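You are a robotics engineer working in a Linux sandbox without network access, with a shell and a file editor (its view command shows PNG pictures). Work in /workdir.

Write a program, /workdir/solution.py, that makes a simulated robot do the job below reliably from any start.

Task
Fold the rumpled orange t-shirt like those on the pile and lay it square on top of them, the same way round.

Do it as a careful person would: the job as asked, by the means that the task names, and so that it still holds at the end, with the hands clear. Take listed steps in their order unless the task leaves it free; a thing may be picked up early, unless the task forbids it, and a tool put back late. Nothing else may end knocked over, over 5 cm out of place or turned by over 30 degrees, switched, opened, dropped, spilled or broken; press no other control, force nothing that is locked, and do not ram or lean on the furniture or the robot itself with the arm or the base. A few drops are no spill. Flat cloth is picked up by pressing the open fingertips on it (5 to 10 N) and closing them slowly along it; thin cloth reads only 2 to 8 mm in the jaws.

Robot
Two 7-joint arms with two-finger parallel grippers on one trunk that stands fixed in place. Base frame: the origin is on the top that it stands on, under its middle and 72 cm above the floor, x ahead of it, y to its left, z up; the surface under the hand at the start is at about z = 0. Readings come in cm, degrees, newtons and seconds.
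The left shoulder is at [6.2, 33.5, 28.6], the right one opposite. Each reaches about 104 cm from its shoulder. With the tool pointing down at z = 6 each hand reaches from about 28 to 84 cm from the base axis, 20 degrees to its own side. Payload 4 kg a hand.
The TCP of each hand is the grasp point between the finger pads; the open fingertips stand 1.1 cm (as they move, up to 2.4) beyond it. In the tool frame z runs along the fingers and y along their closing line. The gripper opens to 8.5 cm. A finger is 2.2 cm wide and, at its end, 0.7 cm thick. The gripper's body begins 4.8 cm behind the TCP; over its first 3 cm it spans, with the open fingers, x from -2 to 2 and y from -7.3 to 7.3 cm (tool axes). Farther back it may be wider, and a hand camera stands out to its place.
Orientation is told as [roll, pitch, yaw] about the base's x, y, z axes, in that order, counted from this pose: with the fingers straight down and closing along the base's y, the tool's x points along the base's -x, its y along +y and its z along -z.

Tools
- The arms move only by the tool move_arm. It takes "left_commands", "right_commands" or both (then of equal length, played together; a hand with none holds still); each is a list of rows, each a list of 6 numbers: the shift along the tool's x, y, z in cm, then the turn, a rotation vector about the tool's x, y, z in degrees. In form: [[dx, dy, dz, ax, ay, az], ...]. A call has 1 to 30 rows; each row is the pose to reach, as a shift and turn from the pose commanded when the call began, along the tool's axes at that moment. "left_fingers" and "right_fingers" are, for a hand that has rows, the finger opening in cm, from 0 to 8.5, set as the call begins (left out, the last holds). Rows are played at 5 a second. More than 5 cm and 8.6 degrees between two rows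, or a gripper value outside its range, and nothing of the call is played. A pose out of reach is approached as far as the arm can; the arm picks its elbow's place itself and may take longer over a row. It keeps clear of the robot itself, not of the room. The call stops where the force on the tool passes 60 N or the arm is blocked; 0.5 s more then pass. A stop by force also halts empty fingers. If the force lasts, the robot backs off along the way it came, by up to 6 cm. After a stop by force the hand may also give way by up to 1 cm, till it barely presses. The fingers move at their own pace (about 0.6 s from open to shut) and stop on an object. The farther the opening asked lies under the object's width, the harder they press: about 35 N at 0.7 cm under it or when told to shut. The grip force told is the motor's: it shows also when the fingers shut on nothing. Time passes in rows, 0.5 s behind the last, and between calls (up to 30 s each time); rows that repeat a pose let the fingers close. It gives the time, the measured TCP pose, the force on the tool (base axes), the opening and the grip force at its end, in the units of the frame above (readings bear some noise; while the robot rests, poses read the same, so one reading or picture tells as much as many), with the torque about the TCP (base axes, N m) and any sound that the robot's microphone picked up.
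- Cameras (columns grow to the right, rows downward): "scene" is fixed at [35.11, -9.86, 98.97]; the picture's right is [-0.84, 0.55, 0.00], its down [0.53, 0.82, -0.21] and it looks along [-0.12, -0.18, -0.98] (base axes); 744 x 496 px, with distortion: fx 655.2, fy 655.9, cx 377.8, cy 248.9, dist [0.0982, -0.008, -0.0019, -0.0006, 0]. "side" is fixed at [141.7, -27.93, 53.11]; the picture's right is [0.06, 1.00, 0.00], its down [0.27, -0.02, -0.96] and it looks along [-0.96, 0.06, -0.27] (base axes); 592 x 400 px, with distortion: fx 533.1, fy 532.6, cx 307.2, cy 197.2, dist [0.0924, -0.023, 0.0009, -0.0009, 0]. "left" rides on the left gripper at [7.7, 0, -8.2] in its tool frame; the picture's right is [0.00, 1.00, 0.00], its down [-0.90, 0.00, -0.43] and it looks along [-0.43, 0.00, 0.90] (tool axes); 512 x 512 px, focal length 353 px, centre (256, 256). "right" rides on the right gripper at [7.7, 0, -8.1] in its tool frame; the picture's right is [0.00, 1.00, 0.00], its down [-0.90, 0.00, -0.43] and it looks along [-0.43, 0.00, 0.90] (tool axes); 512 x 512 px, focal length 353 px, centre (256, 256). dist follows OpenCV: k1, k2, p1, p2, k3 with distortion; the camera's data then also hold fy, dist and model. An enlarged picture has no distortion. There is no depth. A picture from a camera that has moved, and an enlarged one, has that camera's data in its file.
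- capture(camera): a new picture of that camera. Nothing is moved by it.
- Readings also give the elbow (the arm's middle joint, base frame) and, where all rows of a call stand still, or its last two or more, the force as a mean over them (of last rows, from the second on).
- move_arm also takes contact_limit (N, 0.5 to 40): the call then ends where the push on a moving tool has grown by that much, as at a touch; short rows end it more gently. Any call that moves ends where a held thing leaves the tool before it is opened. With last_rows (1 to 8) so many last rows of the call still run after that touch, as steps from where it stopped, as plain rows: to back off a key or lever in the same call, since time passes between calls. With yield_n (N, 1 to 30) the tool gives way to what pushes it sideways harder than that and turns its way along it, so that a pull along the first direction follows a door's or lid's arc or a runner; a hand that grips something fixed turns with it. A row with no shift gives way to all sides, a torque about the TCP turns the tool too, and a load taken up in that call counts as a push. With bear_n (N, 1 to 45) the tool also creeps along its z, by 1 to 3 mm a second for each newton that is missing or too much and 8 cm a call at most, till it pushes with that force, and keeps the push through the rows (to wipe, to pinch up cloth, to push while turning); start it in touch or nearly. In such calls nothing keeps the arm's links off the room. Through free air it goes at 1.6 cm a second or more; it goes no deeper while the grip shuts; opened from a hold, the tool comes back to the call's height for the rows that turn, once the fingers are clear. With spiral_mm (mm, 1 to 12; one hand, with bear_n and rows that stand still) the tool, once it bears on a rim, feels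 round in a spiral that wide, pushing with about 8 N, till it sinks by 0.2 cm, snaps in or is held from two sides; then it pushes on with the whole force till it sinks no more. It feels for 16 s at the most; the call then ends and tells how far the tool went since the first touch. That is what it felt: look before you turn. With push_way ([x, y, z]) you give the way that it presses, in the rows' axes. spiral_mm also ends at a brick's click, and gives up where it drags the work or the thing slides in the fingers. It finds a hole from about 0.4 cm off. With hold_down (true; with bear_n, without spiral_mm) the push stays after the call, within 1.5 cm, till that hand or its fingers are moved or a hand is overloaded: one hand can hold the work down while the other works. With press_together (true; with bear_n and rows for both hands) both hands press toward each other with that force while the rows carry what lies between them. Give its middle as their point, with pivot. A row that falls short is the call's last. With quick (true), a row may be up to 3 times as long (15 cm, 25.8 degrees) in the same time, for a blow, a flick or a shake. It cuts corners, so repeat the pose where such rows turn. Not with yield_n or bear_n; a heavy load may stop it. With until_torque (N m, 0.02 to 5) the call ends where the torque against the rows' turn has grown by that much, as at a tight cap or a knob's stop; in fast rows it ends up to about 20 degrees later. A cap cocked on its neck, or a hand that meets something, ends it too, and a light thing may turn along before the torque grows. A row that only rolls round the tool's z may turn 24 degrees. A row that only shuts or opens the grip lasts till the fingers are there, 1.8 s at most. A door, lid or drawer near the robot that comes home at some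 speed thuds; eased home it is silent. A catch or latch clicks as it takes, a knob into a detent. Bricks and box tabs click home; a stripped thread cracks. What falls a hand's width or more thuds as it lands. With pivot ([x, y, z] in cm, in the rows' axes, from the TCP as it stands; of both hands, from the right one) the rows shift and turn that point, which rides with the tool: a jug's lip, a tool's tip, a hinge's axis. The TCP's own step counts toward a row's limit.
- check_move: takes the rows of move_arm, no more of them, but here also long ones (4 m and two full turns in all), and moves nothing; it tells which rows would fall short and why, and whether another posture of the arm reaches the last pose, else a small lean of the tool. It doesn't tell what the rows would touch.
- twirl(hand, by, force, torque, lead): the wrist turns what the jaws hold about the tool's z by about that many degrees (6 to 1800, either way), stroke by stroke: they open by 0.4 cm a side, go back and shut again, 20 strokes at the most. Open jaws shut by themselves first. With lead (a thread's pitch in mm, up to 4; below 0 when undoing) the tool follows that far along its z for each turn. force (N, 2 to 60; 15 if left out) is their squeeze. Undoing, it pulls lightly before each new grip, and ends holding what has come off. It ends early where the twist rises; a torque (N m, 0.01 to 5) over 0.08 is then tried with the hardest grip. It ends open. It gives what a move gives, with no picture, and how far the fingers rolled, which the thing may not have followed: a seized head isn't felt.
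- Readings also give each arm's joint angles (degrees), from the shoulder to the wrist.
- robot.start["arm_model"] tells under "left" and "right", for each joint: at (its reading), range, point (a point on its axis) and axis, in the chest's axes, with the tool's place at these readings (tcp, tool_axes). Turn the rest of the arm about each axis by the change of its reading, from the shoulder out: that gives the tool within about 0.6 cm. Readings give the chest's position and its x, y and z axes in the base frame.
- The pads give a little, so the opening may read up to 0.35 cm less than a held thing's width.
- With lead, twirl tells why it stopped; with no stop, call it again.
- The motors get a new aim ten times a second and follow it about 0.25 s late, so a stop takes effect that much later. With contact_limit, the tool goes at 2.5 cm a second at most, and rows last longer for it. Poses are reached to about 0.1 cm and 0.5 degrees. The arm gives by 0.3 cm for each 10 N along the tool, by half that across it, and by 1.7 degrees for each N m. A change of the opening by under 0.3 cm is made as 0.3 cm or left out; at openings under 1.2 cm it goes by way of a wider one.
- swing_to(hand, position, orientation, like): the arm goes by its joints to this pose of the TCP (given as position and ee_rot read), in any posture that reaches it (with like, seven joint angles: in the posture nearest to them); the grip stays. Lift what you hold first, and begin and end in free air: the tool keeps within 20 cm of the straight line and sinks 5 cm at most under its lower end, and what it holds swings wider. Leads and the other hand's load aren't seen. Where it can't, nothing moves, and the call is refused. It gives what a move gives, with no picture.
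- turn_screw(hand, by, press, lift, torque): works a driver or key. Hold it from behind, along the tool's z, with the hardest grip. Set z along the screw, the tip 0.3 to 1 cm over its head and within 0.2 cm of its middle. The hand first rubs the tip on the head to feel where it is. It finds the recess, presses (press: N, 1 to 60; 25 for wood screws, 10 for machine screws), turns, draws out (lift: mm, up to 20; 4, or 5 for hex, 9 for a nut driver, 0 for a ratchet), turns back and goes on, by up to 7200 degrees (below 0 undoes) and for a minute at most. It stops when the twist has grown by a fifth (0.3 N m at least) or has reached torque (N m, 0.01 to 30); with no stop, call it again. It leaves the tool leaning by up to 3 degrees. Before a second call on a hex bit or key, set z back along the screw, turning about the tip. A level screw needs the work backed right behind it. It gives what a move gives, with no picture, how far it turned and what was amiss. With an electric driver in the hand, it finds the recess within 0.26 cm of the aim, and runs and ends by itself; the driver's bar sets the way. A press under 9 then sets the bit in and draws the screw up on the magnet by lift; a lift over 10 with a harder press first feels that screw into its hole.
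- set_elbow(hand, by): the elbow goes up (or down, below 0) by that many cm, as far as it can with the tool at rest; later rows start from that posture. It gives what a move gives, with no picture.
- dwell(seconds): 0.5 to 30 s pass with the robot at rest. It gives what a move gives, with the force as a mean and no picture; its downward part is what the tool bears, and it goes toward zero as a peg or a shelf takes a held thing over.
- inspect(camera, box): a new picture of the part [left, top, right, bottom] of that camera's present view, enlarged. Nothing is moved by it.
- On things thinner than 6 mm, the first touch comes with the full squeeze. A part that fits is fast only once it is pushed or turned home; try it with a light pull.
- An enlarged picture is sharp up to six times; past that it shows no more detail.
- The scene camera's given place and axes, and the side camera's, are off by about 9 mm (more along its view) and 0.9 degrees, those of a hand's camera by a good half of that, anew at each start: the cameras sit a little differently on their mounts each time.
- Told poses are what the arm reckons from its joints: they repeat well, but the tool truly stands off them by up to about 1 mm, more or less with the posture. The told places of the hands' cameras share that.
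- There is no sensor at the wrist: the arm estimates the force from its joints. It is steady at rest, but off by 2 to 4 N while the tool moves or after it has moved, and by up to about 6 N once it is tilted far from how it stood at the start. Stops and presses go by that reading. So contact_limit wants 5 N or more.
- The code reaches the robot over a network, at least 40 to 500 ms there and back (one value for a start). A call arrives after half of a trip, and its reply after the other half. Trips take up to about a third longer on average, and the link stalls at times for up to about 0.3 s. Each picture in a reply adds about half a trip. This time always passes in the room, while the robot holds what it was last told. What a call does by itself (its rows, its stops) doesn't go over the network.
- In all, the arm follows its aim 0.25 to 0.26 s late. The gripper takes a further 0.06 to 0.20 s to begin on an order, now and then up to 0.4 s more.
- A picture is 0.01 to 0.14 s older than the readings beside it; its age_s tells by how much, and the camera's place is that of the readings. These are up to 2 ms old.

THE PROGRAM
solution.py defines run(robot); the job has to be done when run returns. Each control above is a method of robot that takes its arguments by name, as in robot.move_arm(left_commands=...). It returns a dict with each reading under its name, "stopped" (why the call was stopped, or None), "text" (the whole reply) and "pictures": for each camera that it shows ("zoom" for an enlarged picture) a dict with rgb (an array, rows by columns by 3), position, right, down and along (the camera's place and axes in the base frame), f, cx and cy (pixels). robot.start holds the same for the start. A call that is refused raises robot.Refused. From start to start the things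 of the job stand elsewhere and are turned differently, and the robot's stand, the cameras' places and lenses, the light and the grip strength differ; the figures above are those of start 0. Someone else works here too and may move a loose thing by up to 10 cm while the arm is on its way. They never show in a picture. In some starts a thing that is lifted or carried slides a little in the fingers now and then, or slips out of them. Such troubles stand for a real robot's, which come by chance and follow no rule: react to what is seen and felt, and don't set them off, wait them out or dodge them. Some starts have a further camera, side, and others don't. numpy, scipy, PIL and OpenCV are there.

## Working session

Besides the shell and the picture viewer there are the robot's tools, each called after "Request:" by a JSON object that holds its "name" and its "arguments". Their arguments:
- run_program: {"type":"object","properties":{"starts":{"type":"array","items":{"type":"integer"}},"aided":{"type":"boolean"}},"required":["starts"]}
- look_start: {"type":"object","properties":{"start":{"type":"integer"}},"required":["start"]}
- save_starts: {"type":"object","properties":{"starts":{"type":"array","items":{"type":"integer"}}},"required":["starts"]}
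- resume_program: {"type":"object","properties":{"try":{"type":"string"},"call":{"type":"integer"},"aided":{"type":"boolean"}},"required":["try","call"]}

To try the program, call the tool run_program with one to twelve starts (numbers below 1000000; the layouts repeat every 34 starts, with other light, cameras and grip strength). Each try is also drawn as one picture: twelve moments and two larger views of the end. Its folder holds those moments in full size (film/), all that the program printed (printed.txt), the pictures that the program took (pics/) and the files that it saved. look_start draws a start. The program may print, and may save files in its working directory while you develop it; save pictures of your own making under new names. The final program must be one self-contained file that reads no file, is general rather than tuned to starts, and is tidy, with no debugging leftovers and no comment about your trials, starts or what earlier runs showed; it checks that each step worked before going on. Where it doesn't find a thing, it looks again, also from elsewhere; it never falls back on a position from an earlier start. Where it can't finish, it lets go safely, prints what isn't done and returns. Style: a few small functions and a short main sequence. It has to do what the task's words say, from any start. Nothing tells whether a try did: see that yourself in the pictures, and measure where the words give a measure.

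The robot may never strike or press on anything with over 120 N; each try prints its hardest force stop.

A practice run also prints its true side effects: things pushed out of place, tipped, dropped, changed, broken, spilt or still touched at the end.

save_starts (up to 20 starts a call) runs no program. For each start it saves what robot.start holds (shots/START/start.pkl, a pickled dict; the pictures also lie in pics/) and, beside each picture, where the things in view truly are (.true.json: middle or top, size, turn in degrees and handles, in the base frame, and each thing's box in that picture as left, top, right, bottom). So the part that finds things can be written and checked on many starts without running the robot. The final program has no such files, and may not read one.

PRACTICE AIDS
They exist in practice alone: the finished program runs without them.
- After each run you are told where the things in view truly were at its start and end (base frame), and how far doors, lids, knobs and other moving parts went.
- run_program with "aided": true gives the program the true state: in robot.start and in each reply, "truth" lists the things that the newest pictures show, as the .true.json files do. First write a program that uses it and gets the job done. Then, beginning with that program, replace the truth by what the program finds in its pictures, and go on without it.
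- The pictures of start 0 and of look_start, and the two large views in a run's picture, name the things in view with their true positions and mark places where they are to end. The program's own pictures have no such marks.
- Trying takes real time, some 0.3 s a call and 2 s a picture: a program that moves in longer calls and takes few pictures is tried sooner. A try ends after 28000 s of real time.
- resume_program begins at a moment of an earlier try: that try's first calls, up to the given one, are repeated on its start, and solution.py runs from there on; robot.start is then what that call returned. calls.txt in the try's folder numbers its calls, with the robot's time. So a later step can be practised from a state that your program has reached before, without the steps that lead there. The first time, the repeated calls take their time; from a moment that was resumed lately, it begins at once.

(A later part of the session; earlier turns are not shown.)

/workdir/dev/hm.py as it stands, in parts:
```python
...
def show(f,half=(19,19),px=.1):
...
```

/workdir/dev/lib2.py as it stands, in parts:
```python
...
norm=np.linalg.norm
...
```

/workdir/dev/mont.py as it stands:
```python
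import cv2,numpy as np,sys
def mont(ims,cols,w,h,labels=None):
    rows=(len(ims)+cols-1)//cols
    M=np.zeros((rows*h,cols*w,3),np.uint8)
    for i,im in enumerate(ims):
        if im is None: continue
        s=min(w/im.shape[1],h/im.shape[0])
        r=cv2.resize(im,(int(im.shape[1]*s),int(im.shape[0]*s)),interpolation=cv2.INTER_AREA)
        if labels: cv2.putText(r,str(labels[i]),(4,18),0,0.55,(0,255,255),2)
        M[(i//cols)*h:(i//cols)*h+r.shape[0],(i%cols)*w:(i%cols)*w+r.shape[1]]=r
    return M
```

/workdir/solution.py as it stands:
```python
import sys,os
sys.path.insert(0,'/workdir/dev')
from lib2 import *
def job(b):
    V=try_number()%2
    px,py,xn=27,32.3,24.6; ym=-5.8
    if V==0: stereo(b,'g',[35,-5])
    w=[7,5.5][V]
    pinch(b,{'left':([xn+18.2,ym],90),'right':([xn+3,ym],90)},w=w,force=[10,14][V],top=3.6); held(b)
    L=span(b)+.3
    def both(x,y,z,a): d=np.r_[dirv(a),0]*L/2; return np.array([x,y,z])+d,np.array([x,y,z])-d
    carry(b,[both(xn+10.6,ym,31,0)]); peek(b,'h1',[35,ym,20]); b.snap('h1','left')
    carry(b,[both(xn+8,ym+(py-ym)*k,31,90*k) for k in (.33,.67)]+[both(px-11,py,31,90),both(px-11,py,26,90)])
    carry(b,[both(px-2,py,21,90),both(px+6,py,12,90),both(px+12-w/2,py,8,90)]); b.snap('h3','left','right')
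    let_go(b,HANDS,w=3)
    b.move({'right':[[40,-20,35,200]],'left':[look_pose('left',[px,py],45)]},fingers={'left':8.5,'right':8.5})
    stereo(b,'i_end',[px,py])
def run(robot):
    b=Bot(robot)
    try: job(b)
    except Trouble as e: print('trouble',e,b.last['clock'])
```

```bash
cd /workdir; cat > final.py <<'E'
"""Fold the rumpled orange t-shirt like those on the pile and lay it on top of them.

The robot looks, tells from the picture how far the job has got, and takes the next step:
spread the shirt, turn it print up, tuck each side under, then halve it onto the pile.
Lengths are in cm and angles in degrees, in the base frame.
"""
import cv2
import numpy as np
from numpy.linalg import norm
from scipy.optimize import least_squares
from scipy.spatial.transform import Rotation

SIDE = {"left": 1, "right": -1}
OTHER = {"left": "right", "right": "left"}
SHOULDER = {hand: np.array([6.0, 33.0 * side, 28.6]) for hand, side in SIDE.items()}
PARKED = {"left": [30, 62, 42, 230], "right": [30, -64, 42, 128]}
FINGERS_DOWN = np.diag([-1.0, 1.0, -1.0])
UPPER_ARM, FOREARM, WRIST_TO_TCP = 31.4, 42.1, 31.0
CAMERA_TILT = 25.5
LAYER = 0.17            # what one layer of cloth reads in the jaws
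PINCH_MARGIN = 2.5      # from the edge of the cloth to the middle of a pinch
CELL, PLAN_CORNER, PLAN_SHAPE = 0.2, np.array([-5.0, -70.0]), (400, 650)
MAX_STEPS = 20


class Trouble(Exception):
    """A step did not work; the job goes on from what the next picture shows."""


# ---------------------------------------------------------------- geometry

def heading(vector):
    return np.degrees(np.arctan2(vector[1], vector[0]))


def direction(angle):
    return np.array([np.cos(np.radians(angle)), np.sin(np.radians(angle))])


def wrap(angle, period=360):
    return (angle + period / 2) % period - period / 2


class Frame:
    """Axes on the table: u along the given heading, v a quarter turn clockwise from it."""

    def __init__(self, origin, angle):
        self.origin, self.angle = np.array(origin[:2], float), angle
        self.axes = np.array([direction(angle), direction(angle - 90)])

    def at(self, u, v):
        return self.origin + np.array([u, v]) @ self.axes

    def local(self, points):
        return (points - self.origin) @ self.axes.T


# A hand's pose is [x, y, z, yaw, lean_x, lean_y]; the lean says where the fingers point off plumb.

def leaning(lean):
    return Rotation.from_rotvec([lean[1], -lean[0], 0], degrees=True).as_matrix()


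def tool_axes(pose):
    return leaning(pose[4:]) @ Rotation.from_euler("z", pose[3], degrees=True).as_matrix() @ FINGERS_DOWN


def natural_yaw(hand, place):
    """The yaw at which the wrist is in the middle of its range."""
    return 180 + heading(place[:2] - SHOULDER[hand][:2])


def reachable(hand, pose, lean_way=None):
    """The pose with the least further lean that the arm's joints allow."""
    pose = np.r_[pose, 0, 0][:6].astype(float)
    outward = -direction(natural_yaw(hand, pose))
    extra = np.arange(-70, 70, 0.25)
    leans = pose[4:] + extra[:, None] * (outward if lean_way is None else lean_way)
    tilt = np.radians(norm(leans, axis=1)) + 1e-9
    fingers = np.c_[leans * (np.sin(tilt) / np.degrees(tilt))[:, None], -np.cos(tilt)]
    wrist = pose[:3] - WRIST_TO_TCP * fingers - SHOULDER[hand]
    radius, reach = norm(wrist[:, :2], axis=1), norm(wrist, axis=1)
    cosine = (reach ** 2 + UPPER_ARM ** 2 - FOREARM ** 2) / (2 * reach * UPPER_ARM)
    slope = np.arctan2(wrist[:, 2], radius) - np.arccos(np.clip(cosine, -1, 1))
    forearm = np.c_[wrist[:, :2] * (np.cos(slope) / radius)[:, None], np.sin(slope)]
    bend = np.degrees(np.arccos(np.clip((forearm * fingers).sum(1), -1, 1)))
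    excess = np.maximum(0, [reach - 70, 26.5 - reach, bend - 108, 12 - wrist[:, :2] @ outward]).sum(0)
    pose[4:] = leans[np.argmin(30 * excess + np.abs(extra))]
    return pose


def raised(pose, by):
    return pose + [0, 0, by, 0, 0, 0]


# ---------------------------------------------------------------- pictures

def to_cm(cells):
    return np.asarray(cells, float)[..., ::-1] * CELL + PLAN_CORNER


def to_cells(points):
    return (np.asarray(points, float) - PLAN_CORNER)[..., ::-1] / CELL


def filled(outline):
    mask = np.zeros(PLAN_SHAPE, np.uint8)
    return cv2.fillPoly(mask, [np.round(to_cells(outline)).astype(np.int32)], 1)


def points_of(mask):
    return to_cm(np.argwhere(mask)[:, ::-1])


def disc(radius):
    size = 2 * round(radius / CELL) + 1
    return cv2.getStructuringElement(cv2.MORPH_ELLIPSE, (size, size))


def project(picture, points):
    ray = points - picture["position"]
    depth = np.maximum(ray @ picture["along"], 1e-3)
    return np.stack([picture["cx"] + picture["f"] * (ray @ picture["right"]) / depth,
                     picture["cy"] + picture["f"] * (ray @ picture["down"]) / depth], -1)


class Plan:
    """A picture redrawn as a true-to-scale plan of the level z."""

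    def __init__(self, picture, z=0.4):
        self.camera, self.z = np.array(picture["position"]), z
        ground = to_cm(np.dstack(np.indices(PLAN_SHAPE)[::-1]))
        pixels = project(picture, np.dstack([ground, np.full(PLAN_SHAPE, z)])) - 0.5
        rgb = cv2.remap(picture["rgb"], pixels.astype(np.float32), None, cv2.INTER_LINEAR)
        self.rgb = cv2.GaussianBlur(rgb, (0, 0), 0.8).astype(float)
        red, green, blue = np.moveaxis(self.rgb, 2, 0)
        self.cloth = ((red > 1.5 * green + 3) & (red > 1.8 * blue)).astype(np.uint8)

    def outlines(self, without=None):
        """Outlines of the orange things, largest first, leaving out the given pile."""
        mask = self.cloth.copy()
        if without:
            corners = np.array([[*xy, z] for xy in without.corners(1.2) for z in (0, without.top)])
            rays = corners - self.camera
            seen = self.camera[:2] + rays[:, :2] * (self.z - self.camera[2]) / rays[:, 2:]
            mask[filled(cv2.convexHull(seen.astype(np.float32))[:, 0]) > 0] = 0
        mask = cv2.morphologyEx(mask, cv2.MORPH_OPEN, disc(0.4))
        found = cv2.findContours(mask, cv2.RETR_EXTERNAL, cv2.CHAIN_APPROX_NONE)[0]
        found = sorted(found, key=cv2.contourArea, reverse=True)
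        return [to_cm(contour[:, 0]) for contour in found if cv2.contourArea(contour) * CELL ** 2 > 30]

    def print_in(self, outline):
        """Points of the white print inside an outline; None where it does not show."""
        inside = cv2.erode(filled(outline), disc(0.6)) > 0
        blue = self.rgb[..., 2]
        white = inside & (self.cloth == 0) & (blue > 1.7 * np.median(blue[inside & (self.cloth > 0)]))
        return points_of(white) if white.sum() * CELL ** 2 > 15 else None


def extent(values):
    low, high = np.percentile(values, [1, 99], axis=0)
    return (low + high) / 2, high - low


class Pile(Frame):
    """The pile: origin in its middle, u toward the collar."""

    def __init__(self, origin, angle, size, top):
        super().__init__(origin, angle)
        self.size, self.top = size, top

    def corners(self, margin):
        u, v = self.size / 2 + margin
        return [self.at(u, v), self.at(u, -v), self.at(-u, -v), self.at(-u, v)]


def pile_in(picture, top):
    """The pile is the orange thing that is oblong and has the print on it."""
    plan = Plan(picture, top)
    for outline in plan.outlines():
        hull = cv2.convexHull(outline.astype(np.float32))
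        middle, sides, angle = cv2.minAreaRect(hull)
        printed = plan.print_in(outline)
        oblong = cv2.contourArea(hull) > 0.9 * np.prod(sides) and 18 < min(sides) and max(sides) < 31
        if oblong and printed is not None:
            angle += 90 * round((heading(middle - printed.mean(0)) - angle) / 90)
            size = np.ptp(Frame(middle, angle).local(outline), axis=0) - 0.6
            return Pile(middle, angle % 360, size, top)
    return None


def table_edge(picture, y):
    """The x at which the colour of the table top ends."""
    column = int(to_cells([0, y])[0])
    strip = Plan(picture, 0).rgb[:, column - 40:column + 40]
    green = np.median(strip[..., 1] / (strip[..., 0] + strip[..., 2] + 1), axis=1)
    rows = np.arange(int(to_cells([38, 0])[1]), PLAN_SHAPE[0] - 8)
    drop = np.minimum(green[rows - 4], green[rows - 7]) - np.maximum(green[rows + 4], green[rows + 7])
    drop[green[rows + 7] < 0.4] = 0
    return to_cm([0, rows[drop >= 0.8 * drop.max()].mean()])[0]


def pinch_spot(outline, tip):
    """A place just inside the cloth's tip, and the heading from the tip to it."""
    near = points_of(filled(outline))
    inward = heading(near[norm(near - tip, axis=1) < 5].mean(0) - tip)
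    return tip + PINCH_MARGIN * direction(inward), inward


class Spread(Frame):
    """A shirt lying with its collar to the left: origin at its near hem corner, u along its side."""

    def __init__(self, plan, outline):
        super().__init__(outline[np.argmin(outline.sum(1))], 90)
        for _ in range(2):
            u, v = self.local(outline).T
            side, hem = (u > 3) & (u < 24) & (abs(v) < 7), (v > 3) & (v < 17) & (abs(u) < 5)
            if min(side.sum(), hem.sum()) < 20:
                self.flat = False
                return
            slope, offset = np.polyfit(u[side], v[side], 1)
            super().__init__(self.at(np.median(u[hem]), offset), self.angle - np.degrees(np.arctan(slope)))
        self.body = self.local(points_of(filled(outline)))
        self.width = np.median([self.body[abs(self.body[:, 0] - at) < CELL, 1].max(initial=0) for at in range(8, 36)])
        self.waver = max(np.std(v[side]), np.std(u[hem]))
        self.length = np.median([np.diff(self.ends(at))[0] for at in range(4, 18)])
        printed = plan.print_in(outline)
        self.print_at, self.print_size = (None, None) if printed is None else extent(self.local(printed))
        self.flat = self.waver < 1.0 and 41 < self.length < 50 and self.width > 17

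    def ends(self, v):
        """The u of the hem and of the shoulder on the line v."""
        on_line = self.body[abs(self.body[:, 1] - v) < 0.6, 0]
        return (on_line.min(), on_line.max()) if len(on_line) else (0, 0)

    def line_spots(self, v):
        hem, shoulder = self.ends(v)
        return {"left": (self.at(shoulder - PINCH_MARGIN, v), self.angle),
                "right": (self.at(hem + PINCH_MARGIN, v), self.angle)}


# ---------------------------------------------------------------- arms

class Arms:
    """Both arms, moved by poses in the base frame."""

    def __init__(self, robot):
        self.robot, self.pose, self.holding = robot, {}, set()
        self.lens_shift = {hand: np.zeros(2) for hand in SIDE}
        self.read(robot.start)

    def read(self, reply):
        self.reply = reply
        for hand in SIDE:
            axes = Rotation.from_euler("xyz", reply[hand + "_ee_rot"], degrees=True).as_matrix() @ FINGERS_DOWN
            lean = direction(heading(axes[:, 2])) * np.degrees(np.arccos(np.clip(-axes[2, 2], -1, 1)))
            place = np.array(reply[hand + "_position"])
            yaw, natural = heading((leaning(lean).T @ axes @ FINGERS_DOWN)[:, 0]), natural_yaw(hand, place)
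            self.pose[hand] = np.r_[place, natural + wrap(yaw - natural), lean]

    def layers(self, hand):
        return self.reply[hand + "_width"] / LAYER

    def span(self):
        return norm(self.pose["left"][:3] - self.pose["right"][:3])

    def rows_along(self, paths):
        """Poses in steps that move_arm accepts, as an array [row, hand, pose]."""
        stops = np.array([[self.pose[hand]] + [np.r_[pose, 0, 0][:6] for pose in path]
                          for hand, path in paths.items()]).swapaxes(0, 1)
        rows = [stops[0]]
        for begin, end in zip(stops, stops[1:]):
            for count in range(int(norm((end - begin)[:, :3], axis=1).max() / 4.5) + 1, 90):
                leg = [[reachable(hand, pose) for hand, pose in zip(paths, poses)]
                       for poses in np.linspace(begin, end, count + 1)[1:]]
                steps = np.diff([rows[-1]] + leg, axis=0)
                if norm(steps[..., :3], axis=2).max() <= 4.7 and norm(steps[..., 3:], axis=2).max() <= 8:
                    break
            rows += leg
        return np.array(rows[1:])

    def move(self, paths, opening=None, rest=0, **options):
        """Take each hand through its list of poses, then rest there for some rows."""
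        rows = self.rows_along(paths)
        rows = np.concatenate([rows] + [rows[-1:]] * rest)
        while len(rows):
            turned = np.cumsum(norm(np.diff(rows[:30, :, 3:], axis=0), axis=2).max(1))
            part, rows = np.split(rows, [1 + np.searchsorted(turned, 160)])
            for hand, poses in zip(paths, part.swapaxes(0, 1)):
                axes = tool_axes(self.pose[hand])
                options[hand + "_commands"] = [
                    np.r_[(pose - self.pose[hand])[:3] @ axes,
                          Rotation.from_matrix(axes.T @ tool_axes(pose)).as_rotvec(degrees=True)].tolist()
                    for pose in poses]
                if opening is not None:
                    options[hand + "_fingers"] = opening
            try:
                self.read(self.robot.move_arm(**options))
            except self.robot.Refused as refusal:
                raise Trouble(f"a move was refused: {refusal}")
            missed = max(norm((self.pose[hand] - pose)[:3]) for hand, pose in zip(paths, part[-1]))
            self.check(missed > 3 and "bear_n" not in options)

    def check(self, fell_short=False):
        empty = {hand for hand in self.holding if self.layers(hand) < 0.6}
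        self.holding -= empty
        if empty:
            raise Trouble("no cloth in the " + " and ".join(sorted(empty)) + " hand")
        if self.reply["stopped"] or fell_short:
            raise Trouble(f"a move ended early: {self.reply['stopped'] or 'out of reach'}")

    def home(self):
        """Bring both empty hands to a posture with every joint well inside its range."""
        for hand in ("right", "left"):
            try:
                self.read(self.robot.swing_to(hand=hand, position=[45, 25 * SIDE[hand], 35],
                                              orientation=[0, 0, 180], like=[10, 13, 0, 88, 0, 80, -12]))
            except self.robot.Refused:
                continue

    def look(self, hand, place, height=58, yaw=None):
        """A picture from straight above the place; an idle other hand is parked out of the way."""
        yaw = natural_yaw(hand, np.array(place)) if yaw is None else yaw
        ahead = -direction(yaw)
        paths = {hand: [np.r_[place - 3.4 * ahead, height - 10.7, yaw, CAMERA_TILT * ahead]]}
        if not self.holding:
            paths[OTHER[hand]] = [PARKED[OTHER[hand]]]
        self.move(paths, opening=8.5, rest=1)
        picture = dict(self.robot.capture(camera=hand)["pictures"][hand])
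        picture["cx"], picture["cy"] = self.lens_shift[hand] + [picture["cx"], picture["cy"]]
        return picture

    def pinch(self, spots, opening=3.0, level=0.0):
        """Pinch up a ridge at each spot, given as its place and the heading of the ridge."""
        poses = {}
        for hand, (place, ridge) in spots.items():
            yaw = natural_yaw(hand, place)
            yaw += wrap(ridge - yaw, 180)
            poses[hand] = raised(reachable(hand, [*place, level + 2, yaw], direction(yaw)), 1.6)
        self.move({hand: [raised(pose, 12), pose] for hand, pose in poses.items()}, opening)
        self.move({hand: [self.pose[hand]] for hand in spots}, rest=8, bear_n=10)
        self.move({hand: [self.pose[hand]] for hand in spots}, 0, rest=2, bear_n=10)
        self.holding |= set(spots)
        self.move({hand: [raised(self.pose[hand], 1.2)] for hand in spots})

    def carry(self, way):
        """Carry with both hands. Each stop gives the place midway between them, the height,
        the heading from right to left, their distance, and how much higher the left one is."""
        was = heading(self.pose["left"] - self.pose["right"])
        paths = {hand: [] for hand in SIDE}
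        for middle, z, angle, span, rise in way:
            turn, half = wrap(angle - was), direction(angle) * np.sqrt(span ** 2 - rise ** 2) / 2
            for hand, side in SIDE.items():
                yaw, lean = self.pose[hand][3], self.pose[hand][4:]
                paths[hand].append(np.r_[middle + side * half, z + rise * (side > 0), yaw + turn,
                                         norm(lean) * direction(heading(lean) + turn)])
        self.move(paths)

    def let_go(self, hands, opening=3.5):
        self.holding -= set(hands)
        self.move({hand: [self.pose[hand]] for hand in hands}, opening, rest=2)
        self.move({hand: [raised(self.pose[hand], 12)] for hand in hands})


# ---------------------------------------------------------------- finding things

class Bench:
    """What has been measured of the work place: the pile and the table's front edge."""

    def __init__(self, arms):
        self.arms = arms
        for place in ([36, 10], [36, 35], [36, -15], [50, 20]):
            first = arms.look("left", place)
            self.pile = pile_in(first, top=4.0)
            if self.pile:
                break
        else:
            raise Trouble("no pile of folded shirts in view")
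        self.edge = table_edge(first, self.pile.origin[1] - 25)
        self.calibrate()
        self.find_pile()

    def calibrate(self):
        """Sight the pile from three poses to get its height and the aiming error of the left camera."""
        middle, top = self.pile.origin, self.pile.top
        pictures = [self.arms.look("left", middle + [0, aside], yaw=yaw)
                    for aside, yaw in ((-18, 110), (0, 100), (0, 260))]
        column, row = to_cells(middle).astype(int)
        patches = [Plan(picture, top).rgb[row - 48:row + 48, column - 48:column + 48, 2] for picture in pictures]
        window = cv2.createHanningWindow((96, 96), cv2.CV_64F)
        shifts = [cv2.phaseCorrelate(patches[1].copy(), patch.copy(), window)[0] for patch in patches]
        pixels = [project(picture, np.r_[middle + CELL * np.array(shift[::-1]), top])
                  for picture, shift in zip(pictures, shifts)]
        fit = least_squares(lambda x: np.ravel([project(picture, x[:3]) + x[3:] - pixel
                                                for picture, pixel in zip(pictures, pixels)]), [*middle, top, 0, 0])
        if norm(fit.fun) < 4:
            self.pile.top, self.arms.lens_shift["left"] = fit.x[2], fit.x[3:]

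    def find_pile(self):
        """Measure the pile afresh from above; it may have been moved."""
        self.pile = pile_in(self.arms.look("left", self.pile.origin), self.pile.top) or self.pile

    @property
    def middle(self):
        """The middle of the free stretch beside the pile."""
        return np.array([min(35, self.edge - 15), self.pile.origin[1] - 38.5])

    def find_shirt(self):
        """The plan and the outline of the shirt, seen from about above it."""
        for offset in ([2, 4], [2, -18], [2, 26]):
            place = self.middle + offset
            for _ in range(2):
                plan = Plan(self.arms.look("left", place))
                outlines = plan.outlines(without=self.pile)
                if not outlines or norm(outlines[0].mean(0) - place) < 16:
                    break
                place = np.clip(outlines[0].mean(0), [28, -35], [50, 40])
            if outlines:
                return plan, outlines[0]
        return None, None


# ---------------------------------------------------------------- spreading

def best_tip(outline):
    """The point that juts out most, which is likely a sleeve or a corner of the hem."""
    mask = filled(outline)
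    core = cv2.morphologyEx(mask, cv2.MORPH_OPEN, disc(4))
    column, row = np.round(to_cells(outline)).astype(int).T
    jut = np.minimum(cv2.distanceTransform(1 - core, cv2.DIST_L2, 5)[row, column] * CELL, 20)
    middle = points_of(mask).mean(0)
    crowded = np.min([norm(outline - post, axis=1) for post in ([0, 0], [6, 33], [6, -33])], axis=0) < 13
    tip = outline[np.argmax(jut + 0.3 * norm(outline - middle, axis=1) - 100 * crowded)]
    return ("left" if tip[1] > middle[1] else "right"), tip


def trail(arms, bench, hand):
    """Let the shirt hang from one hand, then draw it out along the table."""
    side, (x, y) = SIDE[hand], bench.middle
    begin, yaw = np.clip(y - 23 * side, -32, 32), 180 - 90 * side
    arms.move({hand: [raised(arms.pose[hand], 20), [x, begin, 58, yaw], [x, begin + 56 * side, 14, yaw]]})


def hold_far_corners(arms, bench, hand):
    """With one hand holding the shirt, get two points that lie far apart into the hands."""
    for _ in range(3):
        trail(arms, bench, hand)
        head, other = arms.pose[hand][:2], OTHER[hand]
        expected = head - [0, 48 * SIDE[hand]]
        outlines = Plan(arms.look(other, expected, height=44)).outlines(without=bench.pile)
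        if not outlines:
            raise Trouble("the trailing end of the shirt is not in view")
        end = outlines[0][np.argmax(norm(outlines[0] - head, axis=1))]
        arms.pinch({other: (pinch_spot(outlines[0], end)[0], heading(head - end))})
        if arms.span() > 44:
            return
        arms.let_go([hand])
        arms.move({hand: [PARKED[hand]]})
        hand = other
    raise Trouble("no corners of the shirt were found")


def lay_outward(arms, y, span, height, x_end):
    """Let the shirt hang from both hands near the robot and lay it down away from it."""
    way = [(28, height), (17, height - 8), (19, height - 16), (x_end - 5, 8), (x_end, 4)]
    now = (arms.pose["left"] + arms.pose["right"])[:2] / 2
    first = (now, 22, heading(arms.pose["left"] - arms.pose["right"]), arms.span(), 0)
    arms.carry([first] + [(np.array([x, y]), z, 90, span, 0) for x, z in way])


def lay_flat(arms, bench):
    """Holding a hem corner and the shoulder above it, lay the shirt flat beside the pile."""
    lay_outward(arms, bench.middle[1] - 1.5, arms.span() + 1.2, 46, max(52, bench.edge - 3))
    arms.let_go(SIDE)


def hangs_by_hem_and_sleeve(line, outline, span):
    """Held by a hem corner on the right and the opposite sleeve, the shirt shows its other sleeve."""
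    u, v = line.local(outline).T
    depth = np.array([-v[abs(u - span * part) < 1].min(initial=0) for part in np.linspace(0.1, 0.8, 8)])
    wanted = np.array([7, 13, 21, 27, 27, 25, 23, 19])
    others = np.array([[8, 19, 23, 25, 27, 27, 21, 13], [6, 20, 24, 24, 24, 24, 24, 20]])
    misfit = np.abs(depth - wanted).mean()
    return misfit < min(6, *np.abs(depth - others).mean(1))


def spread(arms, bench, hand, outline, tip):
    """From any tip of the shirt to the shirt lying flat."""
    for _ in range(4):
        arms.move({OTHER[hand]: [PARKED[OTHER[hand]]]})
        arms.pinch({hand: pinch_spot(outline, tip)}, opening=4)
        hold_far_corners(arms, bench, hand)
        span = arms.span() + 1.5
        y = max(bench.middle[1] - 23, -38) + span / 2
        lay_outward(arms, y, span, 42, min(bench.edge, 53))
        line = Frame(arms.pose["right"], 90)
        arms.let_go(["left"], opening=5)
        outlines = Plan(arms.look("left", [33, y])).outlines(without=bench.pile)
        if not outlines:
            raise Trouble("the shirt is not in view")
        outline = outlines[0]
        u, v = line.local(outline).T
        if hangs_by_hem_and_sleeve(line, outline, span):
            cuff = np.argmin(v + 0.5 * u)
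            miss = abs(norm(outline - outline[cuff], axis=1) - 11) + 100 * (u < u[cuff] + 6) + 100 * (v > v[cuff] + 8)
            place = pinch_spot(outline, outline[np.argmin(miss)])[0]
            arms.pinch({"left": (place, heading(place - line.origin))})
            return lay_flat(arms, bench)
        arms.let_go(["right"], opening=5)
        corner = np.argmin(v + 0.15 * u)
        hand, tip = ("left" if u[corner] > span / 2 else "right"), outline[corner]
    raise Trouble("the shirt does not fall open")


def turn_over(arms, bench, shirt):
    arms.pinch(shirt.line_spots(PINCH_MARGIN))
    lay_flat(arms, bench)


# ---------------------------------------------------------------- folding

def tuck_near_side(arms, bench, shirt, v):
    """Lift the shirt by its near fold line and draw it in over the table's edge, the flap beneath."""
    arms.pinch(shirt.line_spots(v))
    span, y = arms.span(), bench.middle[1] - 1
    edge, x_end = bench.edge, min(bench.edge - 24, 29)
    way = [(34, 14, 1), (50, 41, 2), (edge + 5, 30, 2), (edge + 5, 9, 2), (edge - 2, 4.5, 2),
           (x_end + 5, 4, 2), (x_end + 1, 3.2, 0.6)]
    arms.carry([(np.array([x, y]), z, 90, span + stretch, 0) for x, z, stretch in way])
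    arms.let_go(SIDE, opening=3)


def tuck_far_side(arms, shirt, v):
    """Raise the far fold line until its flap hangs, and lay it back with the flap beneath."""
    arms.pinch(shirt.line_spots(v))
    span, line = arms.span(), Frame((arms.pose["left"] + arms.pose["right"]) / 2, shirt.angle)
    way = [(-4, 7, 1, 2), (-15, 12, 1.5, 8), (-17, 10, 1.5, 9), (-6, 4.5, 1.5, 1), (0, 3.2, 0.6, 0)]
    arms.carry([(line.at(0, v), z, line.angle, span + stretch, rise) for v, z, stretch, rise in way])
    arms.let_go(SIDE, opening=3)


def halve_onto_pile(arms, bench, shirt):
    """Lift the strip by its waist and lay it on the pile, the collar half uppermost."""
    pile = bench.pile
    waist = min(shirt.length / 2 - 0.5, shirt.length - pile.size[0] + 0.8)
    arms.pinch({"left": (shirt.at(waist, shirt.width - 2.8), shirt.angle + 90),
                "right": (shirt.at(waist, 2.8), shirt.angle + 90)}, opening=7)
    span, here = arms.span() + 0.3, shirt.at(waist, shirt.width / 2)
    begin, end = shirt.angle - 90, pile.angle - 90
    above, fold = pile.at(11, 0), 3.5 - pile.size[0] / 2
    swing = [(here + (above - here) * part + [4 * np.sin(np.pi * part), 0], 31, begin + wrap(end - begin) * part, span, 0)
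             for part in np.linspace(0, 1, 4)]
    lay = [(pile.at(u, 0), pile.top + z, end, span, 0) for u, z in ((11, 22), (2, 17), (-6, 8), (fold, 4))]
    arms.carry(swing + lay)
    arms.let_go(SIDE, opening=3)


def lies_square(arms, bench):
    """Whether the top of the pile now shows the print in the middle, with nothing standing out."""
    pile = bench.pile
    plan = Plan(arms.look("left", pile.origin), pile.top + 2)
    outline = min(plan.outlines(), key=lambda found: norm(found.mean(0) - pile.origin))
    printed = plan.print_in(outline)
    overhang = np.abs(pile.local(outline)).max(0) - pile.size / 2
    return printed is not None and abs(extent(pile.local(printed))[0][1]) < 2 and overhang.max() < 2.5


# ---------------------------------------------------------------- the job

def next_step(arms, bench):
    """Look at the shirt and take the step that it is ready for. True once the job is done."""
    plan, outline = bench.find_shirt()
    if outline is None:
        raise Trouble("the shirt is not in view")
    shirt, half = Spread(plan, outline), bench.pile.size[1] / 2 - 0.5
    if not shirt.flat:
        hand, tip = best_tip(outline)
        spread(arms, bench, hand, outline, tip)
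    elif shirt.print_at is None:
        turn_over(arms, bench, shirt)
    elif shirt.print_at[1] > half + 2.5:
        tuck_near_side(arms, bench, shirt, shirt.print_at[1] - half)
    elif shirt.width > 2 * half + 2.5:
        tuck_far_side(arms, shirt, half + shirt.print_at[1] / 2 + half / 2)
    else:
        bench.find_pile()
        halve_onto_pile(arms, bench, shirt)
        return lies_square(arms, bench)
    return False


def put_down(arms, bench):
    """After trouble: lay what is still held on the table and clear the hands."""
    try:
        if arms.holding:
            hand = max(arms.holding)
            arms.let_go([OTHER[hand]], opening=5)
            arms.move({OTHER[hand]: [PARKED[OTHER[hand]]]})
            trail(arms, bench, hand)
            arms.move({hand: [raised(arms.pose[hand], -9)]})
        arms.let_go(SIDE, opening=5)
    except Trouble:
        arms.holding.clear()
        arms.read(arms.robot.move_arm(left_commands=[[0, 0, -2, 0, 0, 0]] * 4, left_fingers=5,
                                      right_commands=[[0, 0, -2, 0, 0, 0]] * 4, right_fingers=5))
        arms.home()


def run(robot):
    arms = Arms(robot)
    arms.home()
    try:
        bench = Bench(arms)
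    except Trouble as trouble:
        print(f"Not done: {trouble}.")
        return
    for _ in range(MAX_STEPS):
        try:
            if next_step(arms, bench):
                print("The shirt lies folded on the pile.")
                return
        except Trouble as trouble:
            print(f"Trying again: {trouble}.")
            put_down(arms, bench)
    print("Not done: the shirt does not lie neatly folded on the pile.")
E
cat > dev/foot.py <<'E'


# ======== dev only ========
import pickle, time, os, traceback
_LOG=open('log.txt','a',buffering=1)
np.set_printoptions(precision=1,suppress=True,linewidth=200)
def log(*a): print(*a,file=_LOG)
class _D: n=0; last=None; truth=None; calls=0; name=None; im=None; steps=0
class _Spy:
    def __init__(s,r): s._r=r; s.Refused=r.Refused; s.start=r.start if 'left_position' in r.start else r.dwell(seconds=.5)
    def __getattr__(s,k):
        f=getattr(s._r,k)
        def g(**a):
            t0=time.time(); r=f(**a); _D.calls+=1
            if k=='capture':
                _D.truth=next((t for t in r.get('truth',[]) if t['name']=='orange t-shirt'),None)
                _D.pile=next((t for t in r.get('truth',[]) if t['name'].startswith('folded')),None)
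            elif k in('move_arm','swing_to'):
                for h in SIDE:
                    if h+'_commands' in a or a.get('hand')==h:
                        log('   ',_D.calls,h[0],np.array(r[h+'_position']),'F',r[h+'_ft_force'],'w',r[h+'_width'],'n',len(a.get(h+'_commands',[])),'t%.0f'%r['clock'],'r%.0f'%(time.time()-t0),np.array(r[h+'_joint angles']).astype(int),(r['stopped'] or '')[:80])
            return r
        return g
_look=Arms.look
def look(s,hand,place,height=58,yaw=None):
    pic=_look(s,hand,place,height,yaw); _D.n+=1; _D.name='v%02d'%_D.n; t=_D.truth
    pickle.dump((pic,t),open(_D.name+'.pkl','wb'))
    ground=to_cm(np.dstack(np.indices(PLAN_SHAPE)[::-1])); px=project(pic,np.dstack([ground,np.full(PLAN_SHAPE,.4)]))-.5
    im=cv2.remap(pic['rgb'],px.astype('f4'),None,cv2.INTER_LINEAR)[...,::-1].copy()
    if t:
        for k,c in enumerate(t['own_corners']+[t['neck']]):
            q=tuple(int(v) for v in to_cells(c[:2])); cv2.putText(im,'HHSSN'[k]+str(k),q,0,.45,(255,255,0),1); cv2.circle(im,q,2,(255,255,0),-1)
    log('LOOK',_D.name,'call',_D.calls,hand,np.array(place),height,t and (t['own_corners'],t['neck'],t['lies_open'],t['top_z']),_D.pile and (_D.pile['centre'],_D.pile['yaw']))
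    _D.im=im; cv2.imwrite(_D.name+'.png',im); return pic
Arms.look=look
_pinch=Arms.pinch
def pinch(s,spots,*a,**k):
    for h,(p,r) in spots.items():
        if _D.im is not None:
            cv2.line(_D.im,*[tuple(int(v) for v in to_cells(p+e*direction(r+90))) for e in(-1.5,1.5)],(255,0,0) if h=='left' else (0,255,0),2)
    if _D.im is not None: cv2.imwrite(_D.name+'.png',_D.im)
    try: _pinch(s,spots,*a,**k)
    finally: log('PINCH',{h:(np.round(p,1).tolist(),round(float(r)),s.reply[h+'_width']) for h,(p,r) in spots.items()},'span %.1f'%s.span())
Arms.pinch=pinch
_sp=Spread.__init__
def _spi(s,*a):
    _sp(s,*a); log('SPREAD',{k:np.round(v,1).tolist() for k,v in vars(s).items() if k not in('body','axes') and v is not None})
Spread.__init__=_spi
def _wrap(name):
    f=globals()[name]
    def g(*a,**k):
        log('STEP',name,'call',_D.calls)
        try: r=f(*a,**k)
        except Trouble as e: log('TROUBLE',name,e); raise
        if r is not None: log('RESULT',name,r)
        return r
    globals()[name]=g
for _n in 'spread hangs_by_hem_and_sleeve lay_flat turn_over tuck_near_side tuck_far_side halve_onto_pile lies_square put_down'.split():
    if _n in globals(): _wrap(_n)
_fp=Bench.find_pile
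def _fpi(s):
    _fp(s); p=s.pile; log('PILE',p.origin,'%.1f'%p.angle,p.size,'top %.2f'%p.top,'edge %.1f'%s.edge,'lens',s.arms.lens_shift['left'])
Bench.find_pile=_fpi
_run=run
def run(robot):
    try: _run(_Spy(robot))
    except Exception: log(traceback.format_exc()); print(traceback.format_exc()[-600:])
E
cat > dev/build.sh <<'E'
#!/bin/sh
# build.sh [extra python lines]
cd /workdir; cat final.py dev/foot.py > solution.py; [ -n "$1" ] && printf '%s\n' "$1" >> solution.py; python3 -m py_compile solution.py
E
chmod +x dev/build.sh; dev/build.sh
cat > dev/t1.py <<'E'
import sys,glob,pickle; sys.path.insert(0,'/workdir')
from final import *
np.set_printoptions(precision=1,suppress=True,linewidth=200)
piles={}
for f in sorted(glob.glob('runs/0*/a_pile.pkl')):
    pic,t=pickle.load(open(f,'rb')); p=pile_in(pic,4.1); piles[f.split('/')[1]]=p
    print(f,p and (p.origin,round(p.angle,1),p.size),p and round(table_edge(pic,p.origin[1]-20),1))
for f in sorted(glob.glob('runs/0*/[efg]_*.pkl')):
    pic,t=pickle.load(open(f,'rb')); k=f.split('/')[1]; p=piles.get(k) or piles['010_'+k[4:]]
    plan=Plan(pic); o=plan.outlines(without=p)
    if not o: print(f,'none'); continue
    s=Spread(plan,o[0]); print(f[5:],{k:np.round(v,1).tolist() for k,v in vars(s).items() if k not in('body','axes') and v is not None})
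for f in sorted(glob.glob('runs/0*/b_heap.pkl')):
    pic,t=pickle.load(open(f,'rb')); k=f.split('/')[1]; p=piles.get(k) or piles['010_'+k[4:]]
    o=Plan(pic).outlines(without=p); h,tip=best_tip(o[0]); print(f[5:],h,tip,t['own_corners'][3])
for f in sorted(glob.glob('runs/0*/d_diag.pkl')):
    pic,t=pickle.load(open(f,'rb')); k=f.split('/')[1]; p=piles.get(k) or piles['010_'+k[4:]]
    o=Plan(pic).outlines(without=p)[0]; c=min(t['own_corners'],key=lambda c:c[1]-c[0]); line=Frame([c[0],c[1]+1],90); u,v=line.local(o).T
    print(f[5:],np.array([-v[abs(u-50*q)<1].min(initial=0) for q in np.linspace(.1,.8,8)]),hangs_by_hem_and_sleeve(line,o,50))
E
python3 dev/t1.py
```

```text
runs/006_start0/a_pile.pkl None None
runs/006_start1/a_pile.pkl None None
runs/006_start16/a_pile.pkl None None
runs/006_start20/a_pile.pkl None None
runs/006_start5/a_pile.pkl None None
runs/006_start9/a_pile.pkl None None
runs/007_start0/a_pile.pkl None None
runs/007_start1/a_pile.pkl None None
runs/007_start16/a_pile.pkl None None
runs/007_start20/a_pile.pkl None None
runs/007_start5/a_pile.pkl None None
runs/007_start9/a_pile.pkl None None
runs/010_start0/a_pile.pkl None None
runs/010_start1/a_pile.pkl None None
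runs/010_start16/a_pile.pkl None None
runs/010_start20/a_pile.pkl None None
runs/010_start5/a_pile.pkl None None
runs/010_start9/a_pile.pkl None NoneTraceback (most recent call last):
    return bound(*args, **kwds)
numpy._core._exceptions._UFuncOutputCastingError: Cannot cast ufunc 'multiply' output from dtype('float64') to dtype('bool') with casting rule 'same_kind'

During handling of the above exception, another exception occurred:

Traceback (most recent call last):
  File "/workdir/dev/t1.py", line 12, in <module>
    s=Spread(plan,o[0]); print(f[5:],{k:np.round(v,1).tolist() for k,v in vars(s).items() if k not in('body','axes') and v is not None})
                                        ~~~~~~~~^^^^^
numpy._core._exceptions._UFuncOutputCastingError: Cannot cast ufunc 'multiply' output from dtype('float64') to dtype('bool') with casting rule 'same_kind'
```

```bash
cd /workdir; sed -i 's/np.round(v,1).tolist() for k,v in vars/np.round(np.array(v,float),1).tolist() for k,v in vars/' dev/foot.py dev/t1.py
python3 - <<'E'
import sys,glob,pickle; sys.path.insert(0,'/workdir'); sys.path.insert(0,'/workdir/dev')
from final import *
from mont import mont
np.set_printoptions(precision=1,suppress=True,linewidth=200)
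ims=[]
for f in sorted(glob.glob('runs/010*/a_pile.pkl')):
    pic,t=pickle.load(open(f,'rb')); plan=Plan(pic,4.1); o=plan.outlines()[0]
    hull=cv2.convexHull(o.astype('f4')); m,s,a=cv2.minAreaRect(hull); pr=plan.print_in(o)
    print(f,np.array(m),np.array(s),round(a,1),cv2.contourArea(hull)/np.prod(s),pr is not None and len(pr)*.04)
    c,r=to_cells(m).astype(int); im=plan.rgb[r-80:r+80,c-80:c+80,::-1].astype('u1'); ims+=[cv2.resize(im,(320,320)),cv2.resize(np.dstack([plan.cloth[r-80:r+80,c-80:c+80]*255]*3),(320,320))]
cv2.imwrite('dev/v.png',mont(ims,6,320,320))
E
```

```text
runs/010_start0/a_pile.pkl [36.8 31.8] [20.4 22.4] 90.0 0.9478291086682152 False
runs/010_start1/a_pile.pkl [27.  33.1] [22.5 20.7] 1.5 0.949961755201729 False
runs/010_start16/a_pile.pkl [27.1 32.3] [22.9 21.1] 1.0 0.9401453992661654 False
runs/010_start20/a_pile.pkl [31.2 17.6] [20. 22.] 90.0 0.9445909211418841 False
runs/010_start5/a_pile.pkl [31.7 27. ] [20.4 22.2] 90.0 0.9534092611407482 False
runs/010_start9/a_pile.pkl [36.9 22.3] [20.2 22.2] 90.0 0.9463473232727594 False
```

View /workdir/dev/v.png

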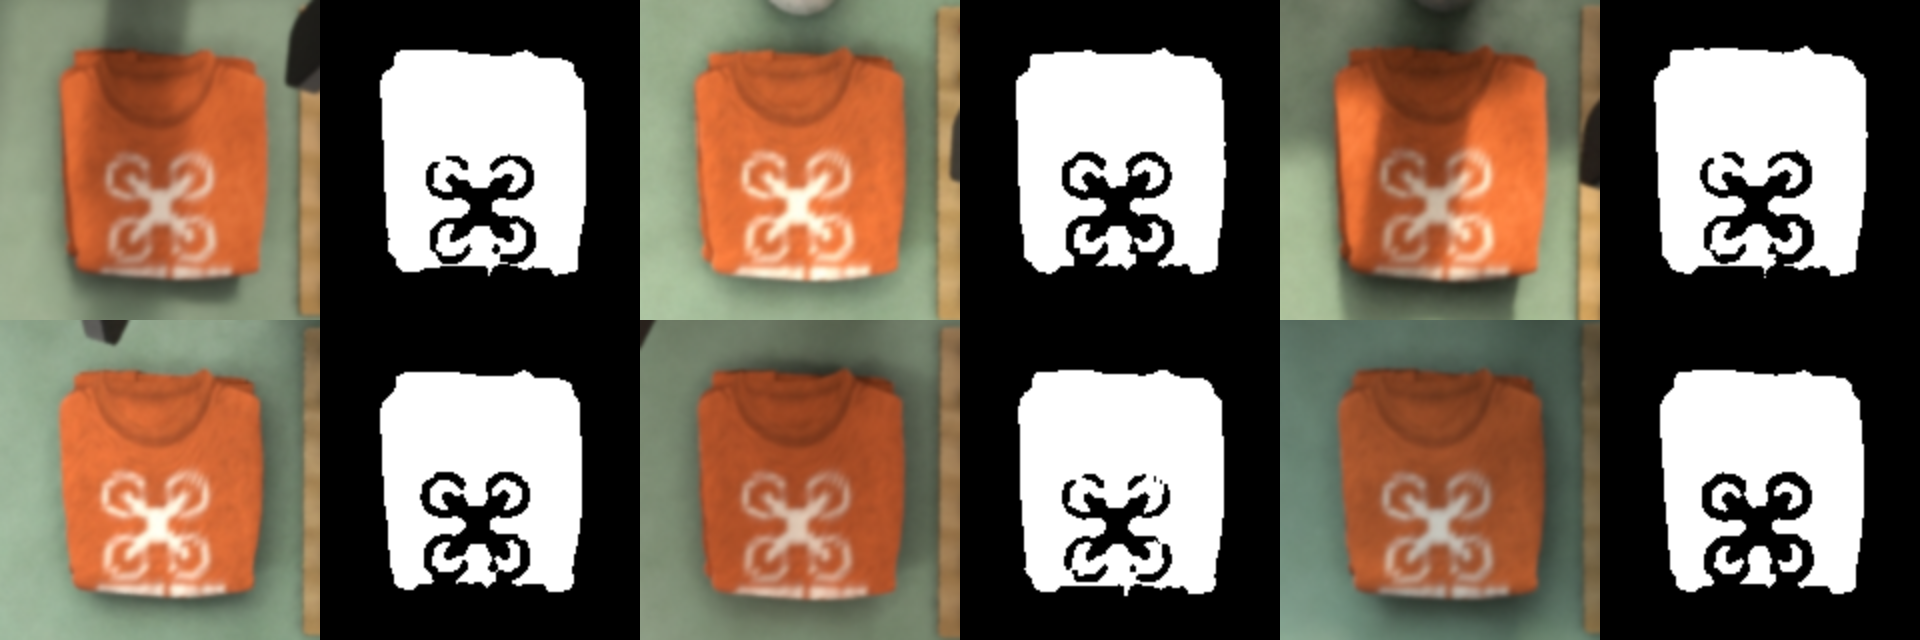

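```bash
cd /workdir; python3 - <<'E'
s=open('final.py').read()
s=s.replace('''    plan = Plan(picture, top)
    for outline in plan.outlines():
        hull = cv2.convexHull(outline.astype(np.float32))
        middle, sides, angle = cv2.minAreaRect(hull)
        printed = plan.print_in(outline)
        oblong = cv2.contourArea(hull) > 0.9 * np.prod(sides) and 18 < min(sides) and max(sides) < 31
        if oblong and printed is not None:
            angle += 90 * round((heading(middle - printed.mean(0)) - angle) / 90)
            size = np.ptp(Frame(middle, angle).local(outline), axis=0) - 0.6
            return Pile(middle, angle % 360, size, top)
''','''    plan = Plan(picture, top - 1)
    for outline in map(hull, plan.outlines()):
        middle, sides, angle = cv2.minAreaRect(outline)
        printed = plan.print_in(outline)
        oblong = cv2.contourArea(outline) > 0.9 * np.prod(sides) and 18 < min(sides) and max(sides) < 28
        if oblong and printed is not None:
            angle += 90 * round((heading(middle - printed.mean(0)) - angle) / 90)
            return Pile(middle, angle % 360, np.ptp(Frame(middle, angle).local(outline), axis=0), top)
''')
s=s.replace('''def points_of(mask):''','''def hull(points):
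    return cv2.convexHull(points.astype(np.float32))[:, 0]


def points_of(mask):''')
s=s.replace("filled(cv2.convexHull(seen.astype(np.float32))[:, 0])","filled(hull(seen))")
s=s.replace("without.corners(1.2)","without.corners(1.5)")
s=s.replace("outline = min(plan.outlines(), key=lambda found: norm(found.mean(0) - pile.origin))","outline = hull(min(plan.outlines(), key=lambda found: norm(found.mean(0) - pile.origin)))")
s=s.replace("bench.pile.size[1] / 2 - 0.5","bench.pile.size[1] / 2 - 0.2")
s=s.replace("shirt.length - pile.size[0] + 0.8","shirt.length - pile.size[0] - 0.7")
s=s.replace("3.5 - pile.size[0] / 2","2.9 - pile.size[0] / 2")
open('final.py','w').write(s)
E
python3 dev/t1.py
```

```text
runs/006_start0/a_pile.pkl (array([36.8, 32. ]), 180.0, array([22.8, 20.8])) 58.0
runs/006_start1/a_pile.pkl (array([26.7, 33. ]), 180.0, array([23. , 21.2])) 48.1
runs/006_start16/a_pile.pkl (array([26.9, 32.3]), 180.0, array([23.4, 21.4])) 48.4
runs/006_start20/a_pile.pkl (array([31.2, 17.5]), 180.0, array([22.4, 20.6])) 52.1
runs/006_start5/a_pile.pkl (array([31.6, 27.1]), 180.0, array([22.8, 21. ])) 52.7
runs/006_start9/a_pile.pkl (array([37. , 22.2]), 180.0, array([22.8, 20.8])) 58.3
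runs/007_start0/a_pile.pkl (array([36.9, 32. ]), 180.0, array([22.6, 20.8])) 58.0
runs/007_start1/a_pile.pkl (array([26.7, 33.2]), 181.4, array([22.9, 21.3])) 48.1
runs/007_start16/a_pile.pkl (array([26.8, 32.4]), 180.0, array([23.2, 21.6])) 48.4
runs/007_start20/a_pile.pkl (array([31.2, 17.5]), 180.0, array([22.4, 20.6])) 52.1
runs/007_start5/a_pile.pkl (array([31.8, 27.2]), 180.0, array([22.8, 20.8])) 52.7
runs/007_start9/a_pile.pkl (array([37.1, 22.3]), 181.0, array([22.9, 20.7])) 58.3
runs/010_start0/a_pile.pkl (array([36.8, 32. ]), 180.0, array([22.8, 20.8])) 57.9
runs/010_start1/a_pile.pkl (array([26.9, 33.2]), 181.5, array([23.1, 21.3])) 48.1
runs/010_start16/a_pile.pkl (array([27. , 32.3]), 180.0, array([23.2, 21.4])) 48.4
runs/010_start20/a_pile.pkl (array([31.2, 17.5]), 180.0, array([22.4, 20.6])) 52.1
runs/010_start5/a_pile.pkl (array([31.7, 27.2]), 180.9, array([22.9, 20.9])) 52.7
runs/010_start9/a_pile.pkl (array([37. , 22.2]), 180.0, array([22.8, 20.8])) 58.3
007_start0/e_flat.pkl {'origin': [22.7, -26.5], 'angle': 91.7, 'width': 35.2, 'waver': 1.1, 'length': 35.0, 'print_at': [20.0, 16.4], 'print_size': [11.3, 12.7], 'flat': 0.0}
007_start0/f_flat.pkl {'origin': [36.7, -32.8], 'angle': 94.3, 'width': 15.6, 'waver': 2.1, 'length': 36.2, 'flat': 0.0}
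007_start1/e_flat.pkl {'origin': [8.2, 11.8], 'angle': 40.5, 'flat': 0.0}
007_start1/f_flat.pkl {'origin': [20.6, -6.0], 'angle': 42.7, 'flat': 0.0}
runs/007_start16/e_flat.pkl none
runs/007_start16/f_flat.pkl none
007_start20/e_flat.pkl {'origin': [17.3, -34.5], 'angle': 64.3, 'width': 18.0, 'waver': 1.3, 'length': 27.0, 'flat': 0.0}
007_start20/f_flat.pkl {'origin': [18.1, -38.4], 'angle': 54.0, 'width': 15.0, 'waver': 2.6, 'length': 20.9, 'flat': 0.0}
007_start5/e_flat.pkl {'origin': [21.3, -32.9], 'angle': 89.0, 'width': 31.9, 'waver': 0.6, 'length': 44.6, 'print_at': [29.2, 16.2], 'print_size': [13.4, 12.6], 'flat': 1.0}
007_start5/f_flat.pkl {'origin': [21.1, -31.5], 'angle': 91.1, 'width': 30.9, 'waver': 0.3, 'length': 42.3, 'flat': 1.0}
007_start9/e_flat.pkl {'origin': [23.6, -38.8], 'angle': 93.6, 'width': 31.4, 'waver': 0.8, 'length': 30.1, 'print_at': [14.7, 18.0], 'print_size': [20.0, 18.6], 'flat': 0.0}
007_start9/f_flat.pkl {'origin': [3.9, -25.4], 'angle': 42.8, 'flat': 0.0}
010_start0/e_flat.pkl {'origin': [22.8, -24.2], 'angle': 95.1, 'width': 37.5, 'waver': 3.3, 'length': 29.6, 'flat': 0.0}
010_start1/e_flat.pkl {'origin': [25.0, -31.0], 'angle': 94.3, 'width': 25.7, 'waver': 0.1, 'length': 45.1, 'print_at': [30.8, 16.2], 'print_size': [13.7, 13.4], 'flat': 1.0}
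010_start1/f_one.pkl {'origin': [24.9, -28.5], 'angle': 90.5, 'width': 24.4, 'waver': 0.1, 'length': 46.1, 'print_at': [30.9, 11.1], 'print_size': [14.1, 13.2], 'flat': 1.0}
010_start1/g_two.pkl {'origin': [25.9, -29.0], 'angle': 91.6, 'width': 20.3, 'waver': 0.1, 'length': 46.7, 'print_at': [31.5, 10.8], 'print_size': [14.3, 12.4], 'flat': 1.0}
010_start5/e_flat.pkl {'origin': [17.3, -31.9], 'angle': 82.8, 'width': 34.3, 'waver': 0.1, 'length': 39.5, 'print_at': [29.1, 16.1], 'print_size': [11.7, 13.3], 'flat': 0.0}
010_start5/f_one.pkl {'origin': [29.3, -27.1], 'angle': 78.5, 'width': 20.2, 'waver': 0.7, 'length': 43.9, 'print_at': [28.6, 5.4], 'print_size': [13.6, 14.3], 'flat': 1.0}
010_start5/g_two.pkl {'origin': [30.1, -28.2], 'angle': 82.6, 'width': 16.6, 'waver': 0.6, 'length': 44.6, 'print_at': [29.5, 6.2], 'print_size': [14.2, 11.6], 'flat': 0.0}
006_start0/b_heap.pkl left [17.  -5.2] [20.3, -4.3, 1.1]
006_start1/b_heap.pkl left [19.6 -0.8] [21.8, -2.1, 1.1]
006_start16/b_heap.pkl left [ 16.6 -15.2] [31.0, -3.1, 1.1]
006_start20/b_heap.pkl left [ 15.8 -19.8] [18.5, -19.5, 1.1]
006_start5/b_heap.pkl left [25.  -1.6] [27.1, -2.3, 1.1]
006_start9/b_heap.pkl left [ 24.  -13.4] [26.6, -13.4, 1.1]
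007_start0/b_heap.pkl left [16.8 -5.2] [20.3, -4.3, 1.1]
007_start1/b_heap.pkl left [19.4 -0.8] [21.8, -2.1, 1.1]
007_start16/b_heap.pkl right [ 16.6 -15.2] [31.0, -3.1, 1.1]
007_start20/b_heap.pkl left [ 15.6 -19.8] [18.5, -19.5, 1.1]
007_start5/b_heap.pkl left [24.8 -1.6] [27.1, -2.3, 1.1]
007_start9/b_heap.pkl left [ 24.  -13.4] [26.6, -13.4, 1.1]
010_start0/b_heap.pkl left [16.8 -5.2] [20.3, -4.3, 1.1]
010_start1/b_heap.pkl left [19.4 -0.8] [21.8, -2.1, 1.1]
010_start16/b_heap.pkl right [ 16.6 -15.2] [31.0, -3.1, 1.1]
010_start20/b_heap.pkl left [ 15.6 -19.8] [18.5, -19.5, 1.1]
010_start5/b_heap.pkl left [24.8 -1.6] [27.1, -2.3, 1.1]
010_start9/b_heap.pkl left [ 24.2 -13.4] [26.6, -13.4, 1.1]
006_start0/d_diag.pkl [ 2.3 23.9 23.5 22.9 21.7 19.7 17.9 12.7] False
006_start1/d_diag.pkl [ 6.2 20.8 27.2 26.6 26.  24.4 22.2 17. ] False
006_start16/d_diag.pkl [ 3.4 15.6 15.6 15.6 15.6 16.  13.8 12.8] False
006_start20/d_diag.pkl [ 6.5 10.3 27.1 26.9 26.1 24.9 22.7 21.1] True
006_start5/d_diag.pkl [ 1.5  6.7 24.7 24.7 23.5 21.9 19.9 18.3] False
006_start9/d_diag.pkl [ 3.   9.2 25.6 25.2 24.2 22.8 21.2 17.6] True
007_start0/d_diag.pkl [25.  24.8 24.2 23.  21.6 19.6 15.4 10. ] False
007_start1/d_diag.pkl [ 6.4  7.6  8.   7.6  8.  -0.  -0.  -0. ] False
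007_start16/d_diag.pkl [33.2 -0.  -0.  -0.  -0.  -0.  -0.  -0. ] False
007_start20/d_diag.pkl [19.1 18.9 17.9 15.7  7.5 -0.  -0.  -0. ] False
007_start5/d_diag.pkl [ 5.3 10.9 24.1 28.7 27.9 26.3 24.1 21.7] True
007_start9/d_diag.pkl [18.5 18.5 17.9 16.9 15.5 13.3  9.5  3.5] False
010_start0/d_diag.pkl [ 6.9 25.7 26.5 26.3 25.7 25.1 24.5 23.9] False
010_start1/d_diag.pkl [ 9.6 15.2 33.2 33.  31.8 30.2 27.8 25.8] True
010_start20/d_diag.pkl [20. -0. -0. -0. -0. -0. -0. -0.] False
010_start5/d_diag.pkl [ 8.8 13.4 25.4 32.2 31.  29.4 27.2 24.2] True
```

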